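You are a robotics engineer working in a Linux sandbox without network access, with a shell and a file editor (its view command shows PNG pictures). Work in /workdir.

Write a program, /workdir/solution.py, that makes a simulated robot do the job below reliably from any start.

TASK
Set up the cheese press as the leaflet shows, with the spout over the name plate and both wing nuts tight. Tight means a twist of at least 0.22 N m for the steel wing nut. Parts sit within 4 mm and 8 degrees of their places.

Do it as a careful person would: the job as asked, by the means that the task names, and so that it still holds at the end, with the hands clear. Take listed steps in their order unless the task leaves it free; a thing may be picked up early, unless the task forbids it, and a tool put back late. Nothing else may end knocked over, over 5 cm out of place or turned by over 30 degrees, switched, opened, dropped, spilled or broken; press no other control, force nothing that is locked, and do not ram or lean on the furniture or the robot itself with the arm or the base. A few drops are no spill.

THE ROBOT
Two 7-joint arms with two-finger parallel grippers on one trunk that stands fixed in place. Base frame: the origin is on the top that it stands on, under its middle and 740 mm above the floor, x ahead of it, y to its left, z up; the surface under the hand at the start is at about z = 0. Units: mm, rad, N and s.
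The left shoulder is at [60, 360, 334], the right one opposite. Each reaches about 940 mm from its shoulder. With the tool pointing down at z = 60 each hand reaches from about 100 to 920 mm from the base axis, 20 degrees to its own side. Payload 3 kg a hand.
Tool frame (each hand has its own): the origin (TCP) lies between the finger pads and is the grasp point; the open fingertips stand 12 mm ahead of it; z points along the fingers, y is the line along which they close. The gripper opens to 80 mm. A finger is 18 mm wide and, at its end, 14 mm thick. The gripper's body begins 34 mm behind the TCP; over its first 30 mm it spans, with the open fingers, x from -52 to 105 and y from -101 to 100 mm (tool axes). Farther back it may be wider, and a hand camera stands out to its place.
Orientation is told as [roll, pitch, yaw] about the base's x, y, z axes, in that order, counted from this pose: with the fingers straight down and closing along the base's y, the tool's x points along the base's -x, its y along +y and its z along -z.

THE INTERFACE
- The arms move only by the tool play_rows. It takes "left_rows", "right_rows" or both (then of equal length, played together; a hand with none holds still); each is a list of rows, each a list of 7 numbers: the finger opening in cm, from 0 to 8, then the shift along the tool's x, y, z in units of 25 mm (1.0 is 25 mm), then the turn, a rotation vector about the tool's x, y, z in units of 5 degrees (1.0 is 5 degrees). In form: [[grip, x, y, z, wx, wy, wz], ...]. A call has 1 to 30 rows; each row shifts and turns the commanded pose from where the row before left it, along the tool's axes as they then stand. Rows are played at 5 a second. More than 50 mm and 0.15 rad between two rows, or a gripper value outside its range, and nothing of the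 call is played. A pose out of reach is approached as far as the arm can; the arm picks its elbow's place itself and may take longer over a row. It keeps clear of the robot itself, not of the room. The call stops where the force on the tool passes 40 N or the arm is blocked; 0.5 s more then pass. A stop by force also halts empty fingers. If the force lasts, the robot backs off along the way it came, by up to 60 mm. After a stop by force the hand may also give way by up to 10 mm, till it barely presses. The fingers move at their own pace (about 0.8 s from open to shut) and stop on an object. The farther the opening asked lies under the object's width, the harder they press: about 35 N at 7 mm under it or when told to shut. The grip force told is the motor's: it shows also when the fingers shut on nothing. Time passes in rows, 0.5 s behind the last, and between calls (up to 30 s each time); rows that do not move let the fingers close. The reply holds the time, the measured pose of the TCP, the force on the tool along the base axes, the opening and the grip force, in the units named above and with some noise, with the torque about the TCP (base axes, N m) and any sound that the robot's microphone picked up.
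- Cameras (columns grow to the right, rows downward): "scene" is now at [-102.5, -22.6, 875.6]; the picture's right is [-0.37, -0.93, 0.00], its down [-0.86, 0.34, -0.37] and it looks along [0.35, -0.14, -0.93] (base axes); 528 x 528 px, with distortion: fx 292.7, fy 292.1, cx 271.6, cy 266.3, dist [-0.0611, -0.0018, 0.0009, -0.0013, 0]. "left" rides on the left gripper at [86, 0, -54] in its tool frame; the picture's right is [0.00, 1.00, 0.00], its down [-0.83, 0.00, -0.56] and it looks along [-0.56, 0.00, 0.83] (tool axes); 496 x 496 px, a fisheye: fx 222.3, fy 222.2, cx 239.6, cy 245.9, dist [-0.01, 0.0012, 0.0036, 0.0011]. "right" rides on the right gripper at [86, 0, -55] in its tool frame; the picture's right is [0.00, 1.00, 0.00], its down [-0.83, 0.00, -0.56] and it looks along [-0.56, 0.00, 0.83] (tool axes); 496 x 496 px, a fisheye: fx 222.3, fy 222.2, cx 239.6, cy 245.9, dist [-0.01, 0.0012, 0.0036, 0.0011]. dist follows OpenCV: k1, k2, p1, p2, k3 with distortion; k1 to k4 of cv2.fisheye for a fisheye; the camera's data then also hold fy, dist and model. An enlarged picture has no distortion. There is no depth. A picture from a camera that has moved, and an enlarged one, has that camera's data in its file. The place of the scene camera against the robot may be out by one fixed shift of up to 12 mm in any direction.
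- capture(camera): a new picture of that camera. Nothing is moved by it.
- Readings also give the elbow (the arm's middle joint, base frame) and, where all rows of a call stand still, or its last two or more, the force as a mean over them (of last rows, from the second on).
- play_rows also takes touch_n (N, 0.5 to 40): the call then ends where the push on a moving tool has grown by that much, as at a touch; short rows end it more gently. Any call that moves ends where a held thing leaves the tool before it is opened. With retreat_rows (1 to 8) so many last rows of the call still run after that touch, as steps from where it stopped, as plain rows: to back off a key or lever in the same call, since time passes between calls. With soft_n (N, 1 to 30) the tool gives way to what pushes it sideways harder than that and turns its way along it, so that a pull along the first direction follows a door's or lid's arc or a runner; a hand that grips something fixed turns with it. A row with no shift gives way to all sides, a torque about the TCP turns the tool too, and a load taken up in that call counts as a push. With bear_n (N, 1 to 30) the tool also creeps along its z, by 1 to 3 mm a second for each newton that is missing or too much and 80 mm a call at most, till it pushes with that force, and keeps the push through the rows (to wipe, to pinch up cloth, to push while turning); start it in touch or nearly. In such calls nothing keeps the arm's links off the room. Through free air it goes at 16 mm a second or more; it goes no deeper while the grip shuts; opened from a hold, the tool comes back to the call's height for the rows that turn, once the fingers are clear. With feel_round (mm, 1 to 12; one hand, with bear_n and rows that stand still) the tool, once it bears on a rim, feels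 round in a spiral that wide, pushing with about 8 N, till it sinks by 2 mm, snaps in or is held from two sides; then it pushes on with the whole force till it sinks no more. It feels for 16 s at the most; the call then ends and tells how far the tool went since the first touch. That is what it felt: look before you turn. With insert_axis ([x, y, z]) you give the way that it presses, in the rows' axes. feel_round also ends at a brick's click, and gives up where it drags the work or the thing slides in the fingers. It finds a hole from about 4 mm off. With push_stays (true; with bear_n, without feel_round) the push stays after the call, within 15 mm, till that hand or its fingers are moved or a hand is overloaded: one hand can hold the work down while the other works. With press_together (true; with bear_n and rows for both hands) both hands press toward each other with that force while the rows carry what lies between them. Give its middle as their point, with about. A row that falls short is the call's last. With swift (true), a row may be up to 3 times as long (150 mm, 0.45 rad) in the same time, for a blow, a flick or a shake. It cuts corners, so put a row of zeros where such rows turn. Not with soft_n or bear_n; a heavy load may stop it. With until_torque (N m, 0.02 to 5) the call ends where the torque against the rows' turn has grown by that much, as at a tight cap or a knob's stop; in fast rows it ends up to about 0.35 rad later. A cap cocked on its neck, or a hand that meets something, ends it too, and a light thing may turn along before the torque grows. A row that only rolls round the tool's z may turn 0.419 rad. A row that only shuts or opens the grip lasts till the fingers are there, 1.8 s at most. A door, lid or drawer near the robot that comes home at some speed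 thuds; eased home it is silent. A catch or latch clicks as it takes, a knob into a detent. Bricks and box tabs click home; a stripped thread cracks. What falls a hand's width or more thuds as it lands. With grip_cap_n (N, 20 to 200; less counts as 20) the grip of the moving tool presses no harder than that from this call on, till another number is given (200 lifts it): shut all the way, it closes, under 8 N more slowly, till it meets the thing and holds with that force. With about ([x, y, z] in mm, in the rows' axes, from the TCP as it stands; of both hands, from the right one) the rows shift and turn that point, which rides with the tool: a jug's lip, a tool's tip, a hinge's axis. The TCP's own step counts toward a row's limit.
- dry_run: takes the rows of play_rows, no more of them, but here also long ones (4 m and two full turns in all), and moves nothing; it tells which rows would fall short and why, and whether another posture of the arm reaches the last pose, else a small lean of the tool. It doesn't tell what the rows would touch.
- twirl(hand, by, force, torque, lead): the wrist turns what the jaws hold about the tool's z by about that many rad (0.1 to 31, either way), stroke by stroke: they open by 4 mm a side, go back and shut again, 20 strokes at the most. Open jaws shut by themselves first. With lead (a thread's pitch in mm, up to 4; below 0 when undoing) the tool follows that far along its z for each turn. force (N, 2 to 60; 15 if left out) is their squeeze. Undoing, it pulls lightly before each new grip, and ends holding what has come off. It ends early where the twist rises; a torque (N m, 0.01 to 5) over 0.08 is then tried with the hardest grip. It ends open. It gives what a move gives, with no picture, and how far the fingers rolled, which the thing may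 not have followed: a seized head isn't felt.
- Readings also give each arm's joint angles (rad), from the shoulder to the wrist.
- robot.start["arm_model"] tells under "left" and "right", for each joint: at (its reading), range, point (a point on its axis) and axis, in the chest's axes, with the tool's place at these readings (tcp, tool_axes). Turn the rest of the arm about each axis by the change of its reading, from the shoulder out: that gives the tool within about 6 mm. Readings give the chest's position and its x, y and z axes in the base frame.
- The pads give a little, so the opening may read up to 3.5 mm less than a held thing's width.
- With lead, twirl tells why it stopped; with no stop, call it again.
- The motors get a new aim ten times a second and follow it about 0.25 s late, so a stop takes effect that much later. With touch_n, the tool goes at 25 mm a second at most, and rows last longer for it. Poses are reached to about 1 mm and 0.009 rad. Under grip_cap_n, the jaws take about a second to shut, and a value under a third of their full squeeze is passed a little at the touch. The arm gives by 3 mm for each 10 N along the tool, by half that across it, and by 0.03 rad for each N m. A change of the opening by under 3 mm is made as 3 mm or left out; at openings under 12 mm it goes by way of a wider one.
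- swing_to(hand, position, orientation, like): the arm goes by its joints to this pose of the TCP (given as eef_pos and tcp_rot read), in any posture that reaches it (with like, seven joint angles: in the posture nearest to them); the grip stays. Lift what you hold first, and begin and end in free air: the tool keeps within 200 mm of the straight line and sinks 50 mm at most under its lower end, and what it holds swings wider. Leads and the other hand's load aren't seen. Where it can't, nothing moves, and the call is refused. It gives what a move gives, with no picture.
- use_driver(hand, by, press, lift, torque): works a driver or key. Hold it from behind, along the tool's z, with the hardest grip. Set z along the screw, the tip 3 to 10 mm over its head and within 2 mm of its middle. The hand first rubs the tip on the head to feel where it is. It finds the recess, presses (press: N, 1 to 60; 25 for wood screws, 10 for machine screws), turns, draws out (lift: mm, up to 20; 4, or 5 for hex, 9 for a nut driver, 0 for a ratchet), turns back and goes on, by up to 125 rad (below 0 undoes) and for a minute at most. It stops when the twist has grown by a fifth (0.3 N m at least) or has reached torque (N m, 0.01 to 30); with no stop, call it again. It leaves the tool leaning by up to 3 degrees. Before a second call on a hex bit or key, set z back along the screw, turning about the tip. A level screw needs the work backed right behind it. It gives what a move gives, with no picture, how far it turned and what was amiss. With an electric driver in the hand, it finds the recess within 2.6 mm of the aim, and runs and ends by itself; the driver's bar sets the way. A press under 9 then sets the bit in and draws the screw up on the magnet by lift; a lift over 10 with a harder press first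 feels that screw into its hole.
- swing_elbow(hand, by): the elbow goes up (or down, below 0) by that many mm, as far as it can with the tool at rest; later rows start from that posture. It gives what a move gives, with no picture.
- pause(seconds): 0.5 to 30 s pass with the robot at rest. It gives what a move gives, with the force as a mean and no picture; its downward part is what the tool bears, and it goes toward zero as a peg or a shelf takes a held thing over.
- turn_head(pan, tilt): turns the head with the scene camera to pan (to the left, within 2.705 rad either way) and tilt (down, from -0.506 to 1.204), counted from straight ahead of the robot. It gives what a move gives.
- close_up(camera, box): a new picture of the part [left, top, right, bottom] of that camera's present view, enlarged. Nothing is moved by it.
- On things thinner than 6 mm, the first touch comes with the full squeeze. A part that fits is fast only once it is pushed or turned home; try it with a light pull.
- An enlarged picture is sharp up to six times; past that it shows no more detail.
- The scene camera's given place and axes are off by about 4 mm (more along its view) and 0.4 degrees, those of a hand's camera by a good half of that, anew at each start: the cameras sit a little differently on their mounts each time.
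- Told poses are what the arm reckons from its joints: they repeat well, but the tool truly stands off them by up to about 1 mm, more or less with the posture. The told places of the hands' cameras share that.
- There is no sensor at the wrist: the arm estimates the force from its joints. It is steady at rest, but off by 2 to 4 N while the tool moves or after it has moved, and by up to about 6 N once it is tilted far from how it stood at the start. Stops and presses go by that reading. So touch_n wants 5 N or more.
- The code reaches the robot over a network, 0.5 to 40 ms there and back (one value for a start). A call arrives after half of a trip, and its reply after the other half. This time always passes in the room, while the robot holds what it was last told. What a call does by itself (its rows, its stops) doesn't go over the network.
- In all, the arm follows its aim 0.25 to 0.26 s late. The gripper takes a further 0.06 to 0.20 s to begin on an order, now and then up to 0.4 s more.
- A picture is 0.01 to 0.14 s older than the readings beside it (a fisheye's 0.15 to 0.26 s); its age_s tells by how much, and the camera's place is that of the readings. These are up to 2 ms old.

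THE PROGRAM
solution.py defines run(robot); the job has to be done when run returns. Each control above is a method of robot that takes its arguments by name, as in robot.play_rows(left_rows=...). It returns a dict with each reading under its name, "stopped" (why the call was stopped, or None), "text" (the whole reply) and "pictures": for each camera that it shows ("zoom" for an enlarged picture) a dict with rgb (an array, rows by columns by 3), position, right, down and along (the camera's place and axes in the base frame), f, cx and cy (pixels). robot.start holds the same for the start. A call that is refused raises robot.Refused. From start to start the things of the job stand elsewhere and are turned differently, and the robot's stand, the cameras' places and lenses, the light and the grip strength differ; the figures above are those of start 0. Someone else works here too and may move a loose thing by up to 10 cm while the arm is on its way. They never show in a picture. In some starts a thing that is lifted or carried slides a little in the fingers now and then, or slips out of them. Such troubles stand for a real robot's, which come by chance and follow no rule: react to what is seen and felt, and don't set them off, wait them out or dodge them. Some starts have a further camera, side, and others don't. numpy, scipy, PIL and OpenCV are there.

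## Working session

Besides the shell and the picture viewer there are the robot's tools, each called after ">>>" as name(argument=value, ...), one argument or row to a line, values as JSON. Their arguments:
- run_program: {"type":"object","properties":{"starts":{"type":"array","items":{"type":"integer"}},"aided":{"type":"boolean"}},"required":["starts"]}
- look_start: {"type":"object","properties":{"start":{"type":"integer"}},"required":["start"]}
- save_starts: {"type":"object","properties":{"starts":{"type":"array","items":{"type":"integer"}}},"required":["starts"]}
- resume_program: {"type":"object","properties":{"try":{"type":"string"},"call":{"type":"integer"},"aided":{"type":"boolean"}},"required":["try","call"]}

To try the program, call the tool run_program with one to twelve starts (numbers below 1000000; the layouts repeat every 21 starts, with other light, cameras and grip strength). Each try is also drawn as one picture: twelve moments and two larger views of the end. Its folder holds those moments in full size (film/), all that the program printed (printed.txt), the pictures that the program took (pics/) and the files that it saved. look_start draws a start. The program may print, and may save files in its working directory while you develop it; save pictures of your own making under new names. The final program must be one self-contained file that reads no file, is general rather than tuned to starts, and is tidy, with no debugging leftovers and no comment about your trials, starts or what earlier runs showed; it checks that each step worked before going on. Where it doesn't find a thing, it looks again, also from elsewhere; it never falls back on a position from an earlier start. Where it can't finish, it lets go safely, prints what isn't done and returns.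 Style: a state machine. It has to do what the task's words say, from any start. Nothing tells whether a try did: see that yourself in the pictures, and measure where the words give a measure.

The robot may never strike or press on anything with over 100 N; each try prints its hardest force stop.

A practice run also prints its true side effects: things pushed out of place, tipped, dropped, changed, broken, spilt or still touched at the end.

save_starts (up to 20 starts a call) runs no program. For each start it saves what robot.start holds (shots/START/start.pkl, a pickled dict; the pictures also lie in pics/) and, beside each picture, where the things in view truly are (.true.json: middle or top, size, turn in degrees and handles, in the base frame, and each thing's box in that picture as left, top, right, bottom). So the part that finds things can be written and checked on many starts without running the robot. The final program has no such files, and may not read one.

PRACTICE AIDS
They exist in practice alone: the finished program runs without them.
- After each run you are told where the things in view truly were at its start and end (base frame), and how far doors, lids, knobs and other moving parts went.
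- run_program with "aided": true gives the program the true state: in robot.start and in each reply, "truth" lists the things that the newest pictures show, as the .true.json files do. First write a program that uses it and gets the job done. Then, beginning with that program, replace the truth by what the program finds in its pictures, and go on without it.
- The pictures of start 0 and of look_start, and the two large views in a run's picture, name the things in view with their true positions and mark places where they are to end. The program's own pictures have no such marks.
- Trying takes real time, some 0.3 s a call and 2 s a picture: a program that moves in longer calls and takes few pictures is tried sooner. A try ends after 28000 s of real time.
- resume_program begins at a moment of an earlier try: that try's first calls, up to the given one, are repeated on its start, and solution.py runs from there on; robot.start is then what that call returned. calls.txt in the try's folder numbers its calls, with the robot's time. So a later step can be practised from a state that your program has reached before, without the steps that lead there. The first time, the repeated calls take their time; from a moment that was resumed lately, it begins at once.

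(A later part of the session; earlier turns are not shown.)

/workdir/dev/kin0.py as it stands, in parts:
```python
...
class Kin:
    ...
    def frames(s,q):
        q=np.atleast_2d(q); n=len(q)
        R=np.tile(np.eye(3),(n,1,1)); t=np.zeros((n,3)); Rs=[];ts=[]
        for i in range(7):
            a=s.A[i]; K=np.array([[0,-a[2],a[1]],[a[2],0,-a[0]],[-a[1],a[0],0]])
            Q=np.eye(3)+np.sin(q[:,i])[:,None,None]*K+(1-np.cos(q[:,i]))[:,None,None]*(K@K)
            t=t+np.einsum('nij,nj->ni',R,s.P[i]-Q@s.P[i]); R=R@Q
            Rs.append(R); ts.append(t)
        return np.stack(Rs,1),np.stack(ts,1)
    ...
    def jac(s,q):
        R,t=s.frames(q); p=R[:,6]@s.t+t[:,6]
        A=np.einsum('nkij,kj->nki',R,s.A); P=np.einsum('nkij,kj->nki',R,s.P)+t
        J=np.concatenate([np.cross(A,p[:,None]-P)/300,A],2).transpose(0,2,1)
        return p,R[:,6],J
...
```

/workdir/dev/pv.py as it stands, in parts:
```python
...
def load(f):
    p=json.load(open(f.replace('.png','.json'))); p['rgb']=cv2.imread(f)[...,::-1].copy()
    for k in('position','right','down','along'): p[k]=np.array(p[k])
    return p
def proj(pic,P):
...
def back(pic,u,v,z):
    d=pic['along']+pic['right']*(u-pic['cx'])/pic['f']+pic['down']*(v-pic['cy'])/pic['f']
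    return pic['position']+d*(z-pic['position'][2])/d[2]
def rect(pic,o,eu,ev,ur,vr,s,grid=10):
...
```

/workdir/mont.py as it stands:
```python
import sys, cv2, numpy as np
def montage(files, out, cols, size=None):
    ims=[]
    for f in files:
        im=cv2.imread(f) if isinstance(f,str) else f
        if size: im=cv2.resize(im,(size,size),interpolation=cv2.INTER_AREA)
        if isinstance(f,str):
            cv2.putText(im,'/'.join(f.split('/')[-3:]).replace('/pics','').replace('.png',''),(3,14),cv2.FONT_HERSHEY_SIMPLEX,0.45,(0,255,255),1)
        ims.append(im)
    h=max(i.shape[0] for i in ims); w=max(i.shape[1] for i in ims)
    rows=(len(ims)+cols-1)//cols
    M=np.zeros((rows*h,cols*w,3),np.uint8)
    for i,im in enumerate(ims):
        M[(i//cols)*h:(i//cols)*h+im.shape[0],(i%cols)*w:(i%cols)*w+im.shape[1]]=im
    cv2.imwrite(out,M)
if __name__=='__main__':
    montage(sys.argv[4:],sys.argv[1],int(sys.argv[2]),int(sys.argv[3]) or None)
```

View /workdir/pics/m1.png

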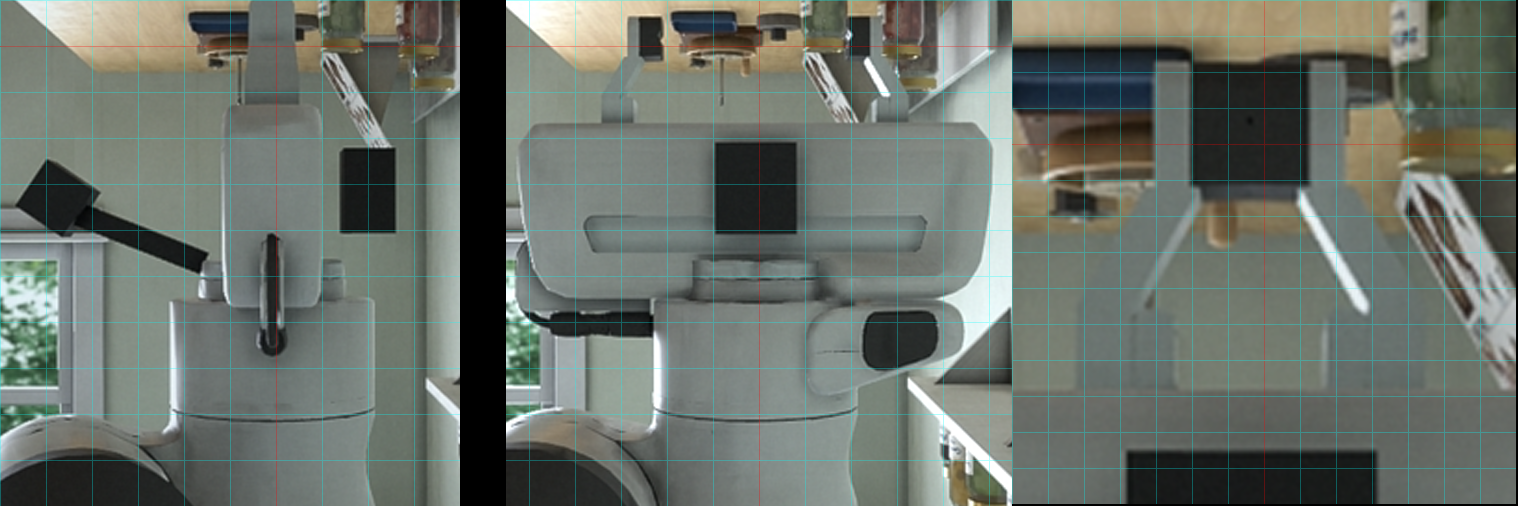

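View /workdir/pics/m2.png

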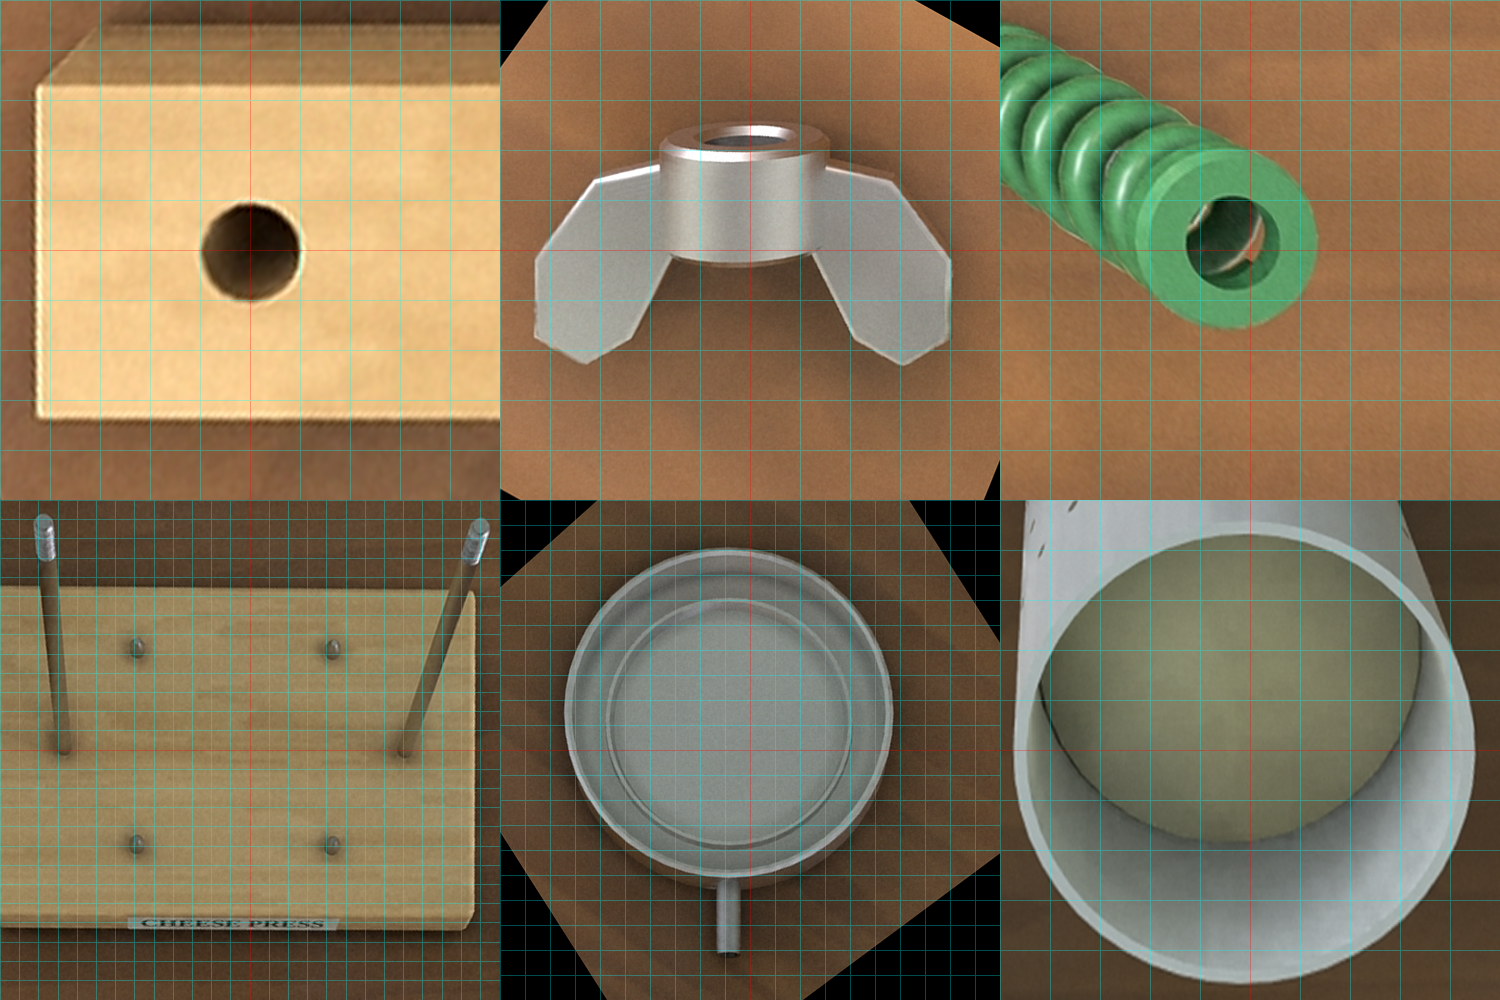

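```bash
cd /workdir; ls runs dev; python3 - <<'EOF'
exec(open('/workdir/dev/pv.py').read())
d='runs/003_start0/pics/'
p=load(d+'039_zoom.png')
for z in (18,20,22):
    c=[back(p,u-992,v-496,z) for u,v in((1047,641),(1469,678),(1413,955),(1113,937))]
    print(z,[round(np.linalg.norm(c[i]-c[(i+1)%4]),1) for i in range(4)],np.mean(c,0))
p=load(d+'040_zoom.png'); print('rod top',back(p,1208-496*0-496*0-496*2+496*0 if False else 208,1293-992,220))
a=rect(p,back(p,208,301,220),[0,1,0],[1,0,0],(-16,10),(-13,13),19,2)
# side view of rod: plane through the rod axis facing the camera
t=back(p,208,301,220); v=t-p['position']; v[2]=0; v/=np.linalg.norm(v); e=np.cross([0,0,1],v)
b=rect(p,t,e,[0,0,-1],(-13,13),(-2,24),19,2)
p=load(d+'041_zoom.png'); 
cs=[rect(p,[521,-28,z],[0,1,0],[1,0,0],(-50,50),(-50,50),2.47,10) for z in (38,42,46,50)]
c=np.vstack([np.hstack(cs[:2]),np.hstack(cs[2:])])
montage([a,b,c],'pics/m1.png',3)
EOF
```

```text
dev:
e1.py
e2.py
k1.py
k2.py
kin0.py
pv.py
x0.py

runs:
002_start0
003_start0
004_start0
005_start0
18 [np.float64(256.6), np.float64(174.4), np.float64(259.0), np.float64(174.8)] [310.9 -97.   18. ]
20 [np.float64(255.1), np.float64(173.4), np.float64(257.5), np.float64(173.7)] [310.81 -96.79  20.  ]
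22 [np.float64(253.6), np.float64(172.4), np.float64(256.0), np.float64(172.7)] [310.71 -96.57  22.  ]
rod top [315.39  -5.79 220.  ]
```

View /workdir/pics/m1.png

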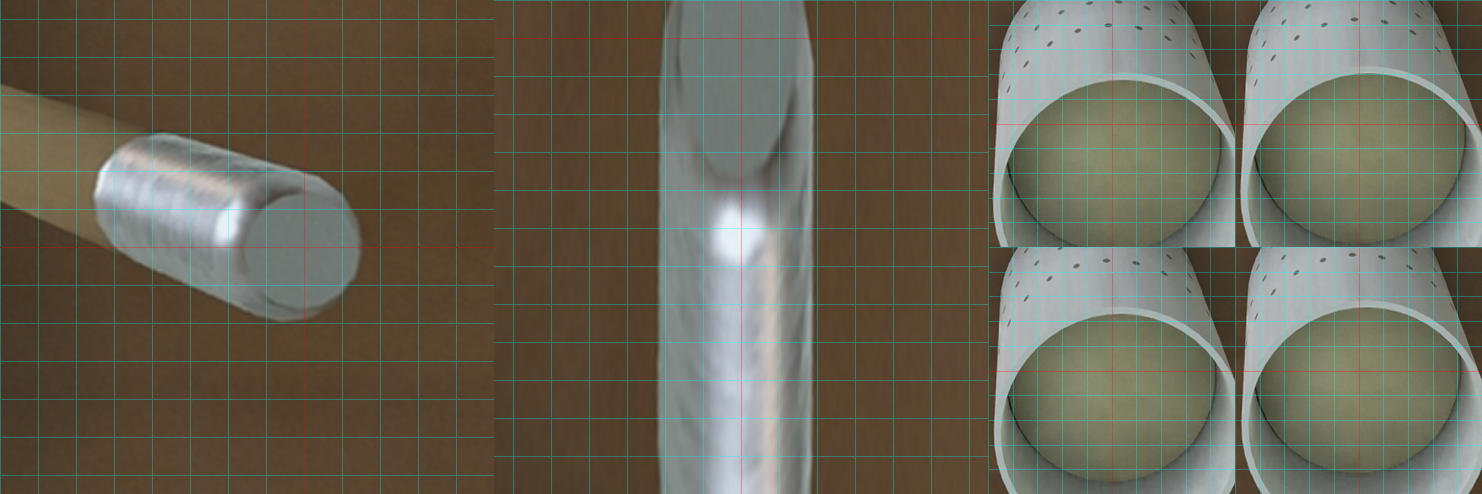

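```bash
cd /workdir; python3 - <<'EOF'
exec(open('/workdir/dev/pv.py').read())
exec(open('/workdir/dev/kin0.py').read())
S=[(0,0,-80,0,56),(0,0,-30,0,58),(0,0,-35,-70,58),(0,0,0,-130,58),
(1,0,30,0,58),(1,0,80,0,56),(1,0,35,70,58),(1,0,0,130,58),(1,0,0,180,57),
(2,0,0,235,58),(2,40,35,280,56),(2,82,60,316,56),(2,82,20,316,56),
(3,82,-20,316,56),(3,82,-60,316,56),(3,40,-35,350,56),(3,0,0,400,58),
(4,0,0,455,58),(4,0,20,500,54),(4,0,62,545,42),(4,0,82,590,36),(4,0,88,635,38),(4,0,82,700,50),(4,0,35,700,50),
(5,0,-5,700,50),(5,-45,0,700,44),(5,-88,0,662,48),(5,-88,0,700,47),(5,-88,0,738,46),(6,-88,0,772,47)]
def ov(f,qs):
    p=load(f); im=cv2.resize(p['rgb'][...,::-1],None,fx=1,fy=1).copy()
    for h,q in qs.items():
        k=Kin(h); R,t=k.frames(np.array(q))
        for l,x,y,z,r in S:
            c=R[0,l]@(np.array([x,y,z])*k.m+k.sh)+t[0,l]; v=c-p['position']; v/=np.linalg.norm(v)
            a=np.cross(v,[0,0,1]); a/=np.linalg.norm(a); b=np.cross(v,a); th=np.linspace(0,6.28,30)
            uv=proj(p,c+r*(np.cos(th)[:,None]*a+np.sin(th)[:,None]*b))
            if np.abs(uv-264).max()<400: cv2.polylines(im,[uv.astype(np.int32)],True,(0,0,255),1)
    return im
a=ov('runs/005_start0/pics/027_scene.png',{'right':[-1.585, -1.234, 1.611, 3.028, 1.566, 1.234, -1.459],'left':[0.248, -0.578, 0.201, 2.482, 1.187, 1.075, -1.663]})
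p=load('runs/005_start0/pics/015_scene.png')
b=rect(p,[0,0,0],[0,-1,0],[-1,0,0],(-700,1000),(-900,300),0.44,100)
p=load('shots/4/pics/000_scene.png')
c=rect(p,[0,0,0],[0,-1,0],[-1,0,0],(-700,1000),(-900,300),0.44,100)
p=load('runs/005_start0/pics/015_scene.png')
d=rect(p,[0,0,-740],[0,-1,0],[-1,0,0],(-1000,700),(-700,500),0.44,100)
cv2.imwrite('pics/m1.png',np.vstack([np.hstack([cv2.copyMakeBorder(a,0,0,0,220,0),b]),np.hstack([d,c])]))
EOF
```

```text
(no output)
```

View /workdir/pics/m1.png

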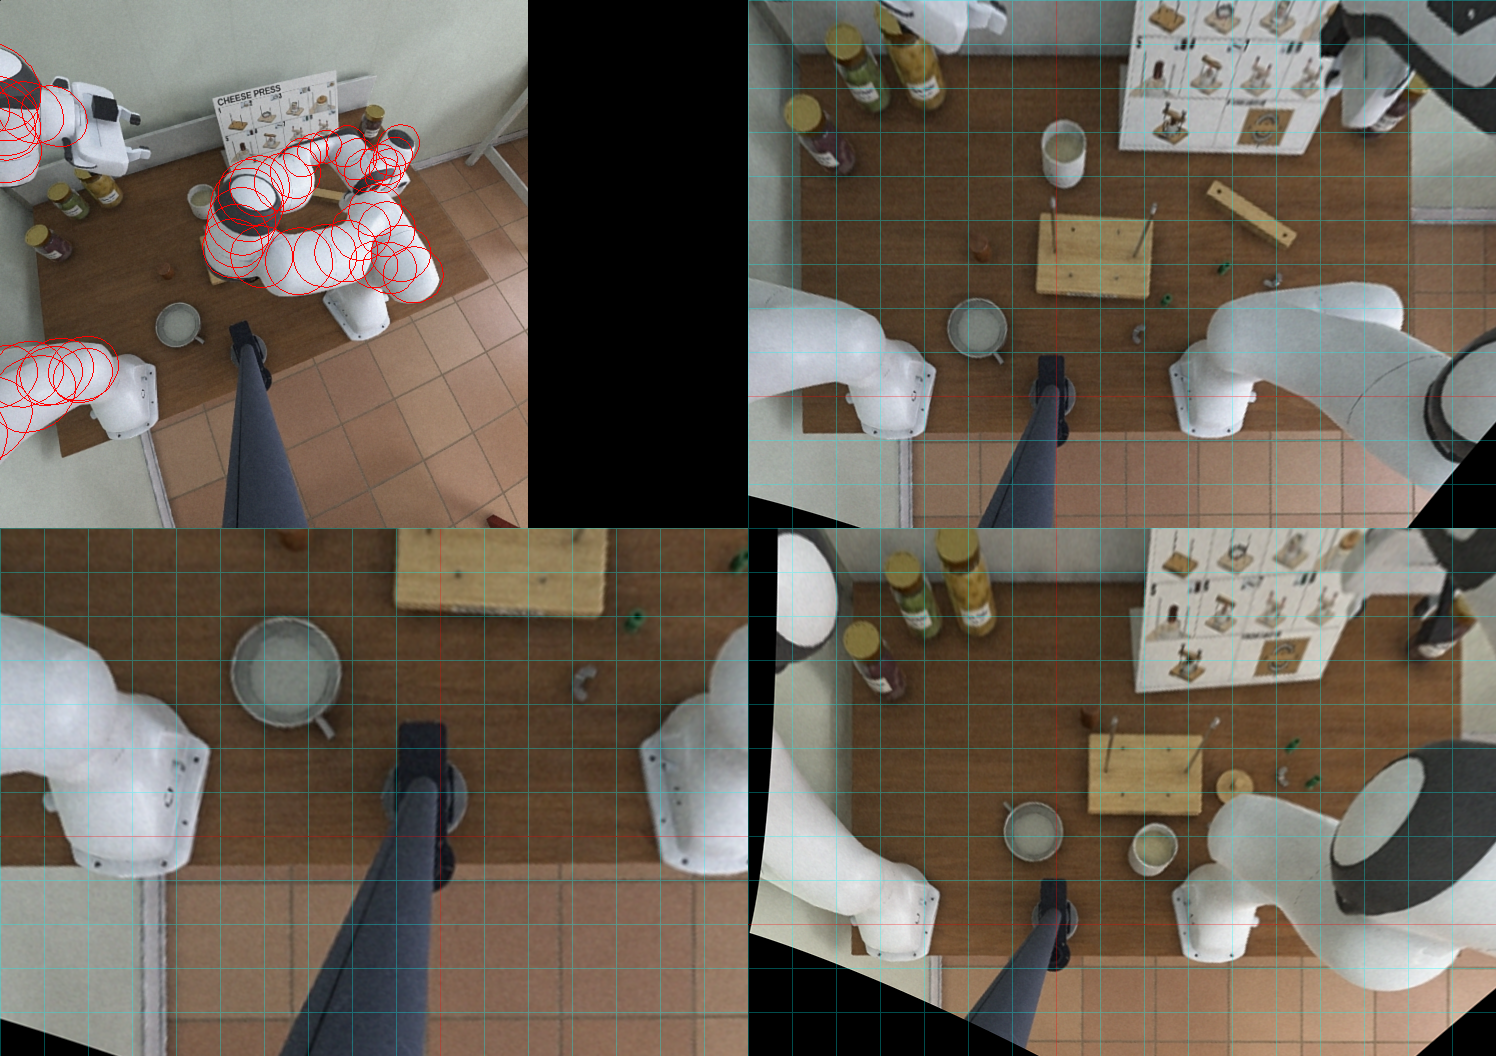

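```bash
mkdir -p /workdir/src; cd /workdir; cat > src/a_head.py <<'EOF'
"""Sets up the cheese press: tray, hoop, follower, pusher, beam, two springs and two wing nuts.

Units are mm, rad and N; poses are (position, rotation matrix) in the base frame.
"""
from dataclasses import dataclass

import cv2
import numpy as np
from scipy import ndimage
from scipy.optimize import least_squares
from scipy.spatial.transform import Rotation

# ---------------------------------------------------------------------------------------------
# Sizes of the parts
# ---------------------------------------------------------------------------------------------
BOARD_HALF, BOARD_TOP = (125.0, 85.0), 24.0
ROD_X, ROD_R, ROD_TOP = 88.0, 4.0, 220.0
PEG_XY = 51.0
TRAY_R, TRAY_TOP, TRAY_FLOOR, SPOUT_END = 66.0, 20.0, 2.0, 94.0
HOOP_R, HOOP_WALL, HOOP_TOP, CURD_TOP = 46.0, 3.0, 75.0, 52.0
DISC_R, DISC_TOP, KNOB_R, KNOB_TOP = 41.5, 15.0, 10.5, 35.0
PUSHER_R, PUSHER_TOP = 21.0, 52.0
BEAM_HALF, BEAM_TOP, BEAM_HOLE_R = (110.0, 17.0), 22.0, 5.0
SPRING_R, SPRING_BORE_R, SPRING_TOP = 9.0, 4.7, 32.0
BOSS_R, BOSS_TOP, WING_TIP, WING_GRIP, WING_TOP = 8.5, 11.5, 21.0, 16.5, 23.0

UP = np.array([0.0, 0.0, 1.0])
TOOL_DOWN = np.diag([-1.0, 1.0, -1.0])


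class Trouble(Exception):
    """A step did not work; the state machine decides what to try next."""


# ---------------------------------------------------------------------------------------------
# Geometry
# ---------------------------------------------------------------------------------------------
def turn(axis, angle):
    return Rotation.from_rotvec(np.asarray(axis, float) * angle).as_matrix()


def yawed(angle):
    return turn(UP, angle)


def tool_down(yaw, lean=0.0):
    """Fingers down; a positive lean lifts the camera and swings the fingers toward its side."""
    return yawed(yaw) @ TOOL_DOWN @ turn((0, 1, 0), lean)


def turn_between(a, b):
    """The rotation vector from a to b, in the axes of a."""
    return Rotation.from_matrix(a.T @ b).as_rotvec()


def wrap(angle, period=2 * np.pi):
    return (angle + period / 2) % period - period / 2


def heading(vector):
    return np.arctan2(vector[1], vector[0])


def unit(vector):
    return vector / np.linalg.norm(vector, axis=-1, keepdims=True)


def at_height(point, z):
    return np.array([point[0], point[1], z], float)


def circle(radius, z, count, x=0.0, y=0.0):
    angle = np.arange(count) * 2 * np.pi / count
    return np.column_stack([x + radius * np.cos(angle), y + radius * np.sin(angle), np.full(count, z)])


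@dataclass
class Pose:
    p: np.ndarray
    R: np.ndarray

    def __matmul__(self, other):
        return Pose(self.p + self.R @ other.p, self.R @ other.R)

    def apply(self, points):
        return np.asarray(points, float) @ self.R.T + self.p

    def inverse(self):
        return Pose(-self.R.T @ self.p, self.R.T)

    def shifted(self, by):
        return Pose(self.p + by, self.R)

    @property
    def yaw(self):
        return heading(self.R[:, 0])


def flat(x, y, z=0.0, yaw=0.0):
    return Pose(np.array([x, y, z], float), yawed(yaw))


EOF
cat > src/b_kin.py <<'EOF'
# ---------------------------------------------------------------------------------------------
# The arms: kinematics and shape (the right arm at zero readings; the left is its mirror image)
# ---------------------------------------------------------------------------------------------
SHOULDER = np.array([60.0, -360.0, 334.0])
JOINT_POINTS = np.array([[0, 0, 0], [0, 0, 0], [0, 0, 316], [82.5, 0, 316], [0, 0, 700], [0, 0, 700],
                         [-88, 0, 807]])
JOINT_AXES = np.array([[0, 0, 1], [0, 1, 0]] * 3 + [[0, 0, 1]], float)
TCP_AT_ZERO = np.array([-88.0, 0.0, 907.0])
# Balls that fill the links: joint, centre, radius.
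LINK_BALLS = np.array([
    (0, 0, -80, 0, 56), (0, 0, -30, 0, 58), (0, 0, -35, -70, 58), (0, 0, 0, -130, 58),
    (1, 0, 30, 0, 58), (1, 0, 80, 0, 56), (1, 0, 35, 70, 58), (1, 0, 0, 130, 58), (1, 0, 0, 180, 57),
    (2, 0, 0, 235, 58), (2, 40, 35, 280, 56), (2, 82, 60, 316, 56), (2, 82, 20, 316, 56),
    (3, 82, -20, 316, 56), (3, 82, -60, 316, 56), (3, 40, -35, 350, 56), (3, 0, 0, 400, 58),
    (4, 0, 0, 455, 58), (4, 0, 20, 500, 54), (4, 0, 62, 545, 42), (4, 0, 82, 590, 36),
    (4, 0, 88, 635, 38), (4, 0, 82, 700, 50), (4, 0, 35, 700, 50),
    (5, 0, -5, 700, 50), (5, -45, 0, 700, 44), (5, -88, 0, 662, 48), (5, -88, 0, 700, 47),
    (5, -88, 0, 738, 46), (6, -88, 0, 772, 47)], float)
# Balls that fill the gripper, in its tool frame: body, its edges, plugs, rear box and camera.
HAND_BALLS = np.array(
    [(0, y, z, 22) for y in np.linspace(-80, 80, 7) for z in (-56, -88)]
    + [(x, y, -42, 8) for x in (-12, 12) for y in np.linspace(-93, 93, 7)]
    + [(0, -66, -128, 23), (0, 66, -128, 23), (0, -90, -112, 15), (0, 90, -112, 15)]
    + [(-42, y, z, 11) for y in (-7, 7) for z in (-53, -72)]
    + [(95, 0, -66, 19), (74, 0, -77, 8), (60, 0, -83, 8), (46, 0, -89, 8)], float)
# One finger: x, distance out from its pad, z, radius.
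FINGER_BALLS = np.array([(-3, 7, 5, 7), (3, 7, 5, 7), (0, 8, -6, 9), (0, 13, -16, 11), (0, 16, -27, 12)], float)


class Chain:
    """Kinematics of one arm, for many postures at once."""

    def __init__(self, side, limits):
        self.mirror = np.array([1.0, 1.0 if side == "right" else -1.0, 1.0])
        self.shoulder = SHOULDER * self.mirror
        self.points = JOINT_POINTS * self.mirror + self.shoulder
        self.axes = JOINT_AXES * self.mirror * self.mirror[1]
        self.tcp = TCP_AT_ZERO * self.mirror + self.shoulder
        self.low, self.high = np.array(limits, float).T

    def links(self, q):
        rot, shift = np.tile(np.eye(3), (len(q), 1, 1)), np.zeros((len(q), 3))
        rots, shifts = [], []
        for joint, (point, axis) in enumerate(zip(self.points, self.axes)):
            skew = np.cross(np.eye(3), axis)
            angle = q[:, joint, None, None]
            step = np.eye(3) + np.sin(angle) * skew + (1 - np.cos(angle)) * (skew @ skew)
            shift = shift + np.einsum("nij,nj->ni", rot, point - step @ point)
            rot = rot @ step
            rots.append(rot)
            shifts.append(shift)
        return np.stack(rots, 1), np.stack(shifts, 1)

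    def tool(self, q):
        rots, shifts = self.links(q)
        return rots[:, 6] @ self.tcp + shifts[:, 6], rots[:, 6]

    def pose(self, q):
        p, rot = self.tool(q[None])
        return Pose(p[0], rot[0])

    def balls(self, q, carried):
        """Centres of the link balls, followed by those of the balls carried in the tool frame."""
        rots, shifts = self.links(q)
        link = LINK_BALLS[:, 0].astype(int)
        centres = LINK_BALLS[:, 1:4] * self.mirror + self.shoulder
        arm = np.einsum("nkij,kj->nki", rots[:, link], centres) + shifts[:, link]
        tool = (carried[:, :3] + self.tcp) @ rots[:, 6].transpose(0, 2, 1) + shifts[:, 6, None]
        return np.concatenate([arm, tool], 1)

    def solve(self, q, p, rot, steps):
        """Least-motion steps from the postures q toward the poses; tells which have arrived."""
        for step in range(steps + 1):
            rots, shifts = self.links(q)
            tip = rots[:, 6] @ self.tcp + shifts[:, 6]
            off = Rotation.from_matrix(rot @ rots[:, 6].transpose(0, 2, 1), assume_valid=True).as_rotvec()
            error = np.hstack([(p - tip) / 300, off])
            if step == steps:
                return q, np.linalg.norm(error, axis=1) < 2e-3
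            axes = np.einsum("nkij,kj->nki", rots, self.axes)
            levers = tip[:, None] - np.einsum("nkij,kj->nki", rots, self.points) - shifts
            jac = np.concatenate([np.cross(axes, levers) / 300, axes], 2)
            weights = np.linalg.solve(jac.transpose(0, 2, 1) @ jac + 1e-3 * np.eye(6), error[..., None])
            change = (jac @ weights)[..., 0]
            change /= np.maximum(1, np.abs(change).max(1, keepdims=True) / 0.5)
            q = np.clip(q + change, self.low, self.high)

    def guesses(self, p, rot):
        """Postures from which to solve for each pose: the elbow up and swung to either side."""
        swing = np.array([0, -0.35, 0.35, -0.7, 0.7, -1.1, 1.1, -1.5, 1.5])
        wrist = (p - 207 * rot[:, :, 2] - self.shoulder) * self.mirror
        q = np.zeros((len(p), len(swing), 7))
        q[..., 0] = np.arctan2(wrist[:, 1], wrist[:, 0])[:, None] + swing
        q[..., 1] = (np.hypot(wrist[:, 0], wrist[:, 1])[:, None] - 480) / 330
        q[..., 2] = -swing
        q[..., 3] = np.clip(2.35 - 1.3 * q[..., 1], 0.8, 2.9)
        q = np.clip(q.reshape(-1, 7), self.low, self.high)
        wanted = np.repeat(rot, len(swing), 0)
        forearm = self.links(q)[0][:, 3]
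        mirror = np.diag(self.mirror)
        rest = mirror @ forearm.transpose(0, 2, 1) @ wanted @ mirror
        q[:, 4] = np.arctan2(rest[:, 1, 2], rest[:, 0, 2])
        q[:, 5] = np.arccos(np.clip(rest[:, 2, 2], -1, 1))
        q[:, 6] = np.arctan2(rest[:, 2, 1], -rest[:, 2, 0])
        over = (np.abs(q[:, 4]) > 2.0) & (q[:, 5] < 0.7)
        q[over, 4:] = q[over, 4:] * (1, -1, 1) + (np.pi, 0, np.pi)
        middle = (self.low + self.high)[4:] / 2
        q[:, 4:] = middle + wrap(q[:, 4:] - middle)
        return np.clip(q, self.low, self.high), np.repeat(np.arange(len(p)), len(swing))

    def follow(self, q, p, rot, count):
        """The postures that straight rows from q to the poses pass through, and which get there."""
        start, start_rot = self.tool(q)
        spin = Rotation.from_matrix(start_rot.transpose(0, 2, 1) @ rot).as_rotvec()
        path, reached = [q], np.ones(len(q), bool)
        for part in np.arange(1, count + 1) / count:
            aim = start_rot @ Rotation.from_rotvec(spin * part).as_matrix()
            q, there = self.solve(q, start + (p - start) * part, aim, 3)
            path.append(q)
            reached &= there
        return np.stack(path, 1), reached

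    def slack(self, q):
        """How far each posture is from a joint's end or from the stretched arm."""
        return np.minimum(np.minimum(q - self.low, self.high - q).min(-1), q[..., 3] - 0.62)


def prism(x, y, z0, z1, radius, half=(0.0, 0.0), yaw=0.0):
    """An upright solid whose plan is a rectangle grown by the radius."""
    return (x, y, yaw, half[0], half[1], radius, z0, z1)


def prism_distance(points, prisms):
    """Distance from each point to the nearest of the prisms."""
    nearest = np.full(points.shape[:-1], 1e3, np.float32)
    x, y, z = np.moveaxis(points.astype(np.float32), -1, 0)
    for cx, cy, yaw, hx, hy, radius, z0, z1 in np.array(prisms, np.float32).reshape(-1, 8):
        close = (z < z1 + 110) & (np.abs(x - cx) < hx + hy + radius + 110) & (np.abs(y - cy) < hx + hy + radius + 110)
        dx, dy, dz = x[close] - cx, y[close] - cy, np.maximum(z0 - z[close], z[close] - z1)
        u = np.abs(dx * np.cos(yaw) + dy * np.sin(yaw)) - hx
        v = np.abs(dy * np.cos(yaw) - dx * np.sin(yaw)) - hy
        side = np.hypot(np.maximum(u, 0), np.maximum(v, 0)) + np.minimum(np.maximum(u, v), 0) - radius
        distance = np.hypot(np.maximum(side, 0), np.maximum(dz, 0)) + np.minimum(np.maximum(side, dz), 0)
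        nearest[close] = np.minimum(nearest[close], distance)
    return nearest


EOF
python3 - <<'EOF'
import scipy, cv2, numpy; print(scipy.__version__, cv2.__version__, numpy.__version__)
exec(open('/workdir/src/a_head.py').read()+open('/workdir/src/b_kin.py').read())
import pickle,time
st=pickle.load(open('/workdir/shots/0/start.pkl','rb'))
np.set_printoptions(precision=3,suppress=True,linewidth=160)
for h in('left','right'):
    c=Chain(h,st['arm_model'][h]['range']); q=np.array(st[h+'_joint angles']); print(c.pose(q).p, st[h+'_eef_pos'])
    poses=[(np.array([400,y,50.]),tool_down(a,l)) for y in (-100,200) for a in np.arange(12)*np.pi/6 for l in (0,0.5,1.2)]
    p=np.array([a for a,b in poses]); R=np.array([b for a,b in poses])
    t=time.time(); g,i=c.guesses(p,R); q,ok=c.solve(g,p[i],R[i],14); print(time.time()-t, ok.mean(), [int(ok[i==k].sum()) for k in range(len(p))])
    q2,ok2=c.solve(np.random.uniform(c.low,c.high,(len(i)*5,7)),np.tile(p[i],(5,1)),np.tile(R[i],(5,1,1)),60); print('random',[int(ok2[np.tile(i,5)==k].sum()) for k in range(len(p))])
print(tool_down(0,0.5))
EOF
```

```text
1.16.1 4.12.0 2.3.5
[586.449  99.996 343.116] [586.4, 100.4, 343.3]Traceback (most recent call last):
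  File "<stdin>", line 10, in <module>
  File "<string>", line 178, in solve
  File "scipy/spatial/transform/_rotation.pyx", line 1014, in scipy.spatial.transform._rotation.Rotation.from_matrix
TypeError: from_matrix() got an unexpected keyword argument 'assume_valid'
```

```bash
cd /workdir; sed -i 's/, assume_valid=True//' src/b_kin.py; python3 - <<'EOF'
exec(open('/workdir/src/a_head.py').read()+open('/workdir/src/b_kin.py').read())
import pickle,time
st=pickle.load(open('/workdir/shots/0/start.pkl','rb'))
np.set_printoptions(precision=3,suppress=True,linewidth=160)
for h in('left','right'):
    c=Chain(h,st['arm_model'][h]['range']); q=np.array(st[h+'_joint angles']); print(c.pose(q).p, st[h+'_eef_pos'])
    poses=[(np.array([400,y,50.]),tool_down(a,l)) for y in (-100,) for a in np.arange(12)*np.pi/6 for l in (0,0.5,1.2)]
    p=np.array([a for a,b in poses]); R=np.array([b for a,b in poses])
    t=time.time(); g,i=c.guesses(p,R); q,ok=c.solve(g,p[i],R[i],14); print(time.time()-t, ok.mean(), [int(ok[i==k].sum()) for k in range(len(p))])
    q2,ok2=c.solve(np.random.uniform(c.low,c.high,(len(i)*5,7)),np.tile(p[i],(5,1)),np.tile(R[i],(5,1,1)),60); print('random',[int(ok2[np.tile(i,5)==k].sum()) for k in range(len(p))])
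print(tool_down(0,0.5))
EOF
```

```text
[586.449  99.996 343.116] [586.4, 100.4, 343.3]
0.02854180335998535 0.8518518518518519 [9, 9, 9, 9, 9, 9, 5, 9, 9, 4, 9, 8, 7, 6, 0, 9, 9, 3, 9, 9, 9, 9, 9, 9, 9, 9, 9, 9, 9, 9, 9, 9, 0, 9, 9, 0]
random [19, 18, 16, 14, 27, 22, 20, 15, 14, 22, 24, 15, 15, 26, 0, 19, 26, 13, 22, 19, 17, 19, 15, 21, 26, 22, 22, 25, 21, 24, 24, 16, 0, 14, 18, 0]
[ 460.827 -488.384  299.186] [460.8, -488.6, 299.1]
0.02485036849975586 0.8580246913580247 [8, 9, 9, 8, 9, 9, 8, 9, 9, 8, 9, 9, 8, 9, 9, 8, 9, 8, 8, 9, 6, 8, 3, 0, 4, 6, 6, 4, 9, 9, 7, 9, 9, 8, 9, 9]
random [17, 26, 20, 29, 21, 25, 22, 32, 18, 24, 25, 25, 27, 23, 20, 23, 21, 13, 24, 33, 22, 18, 16, 3, 31, 18, 14, 31, 28, 23, 16, 18, 12, 20, 15, 20]
[[-0.878  0.    -0.479]
 [ 0.     1.     0.   ]
 [ 0.479  0.    -0.878]]
```

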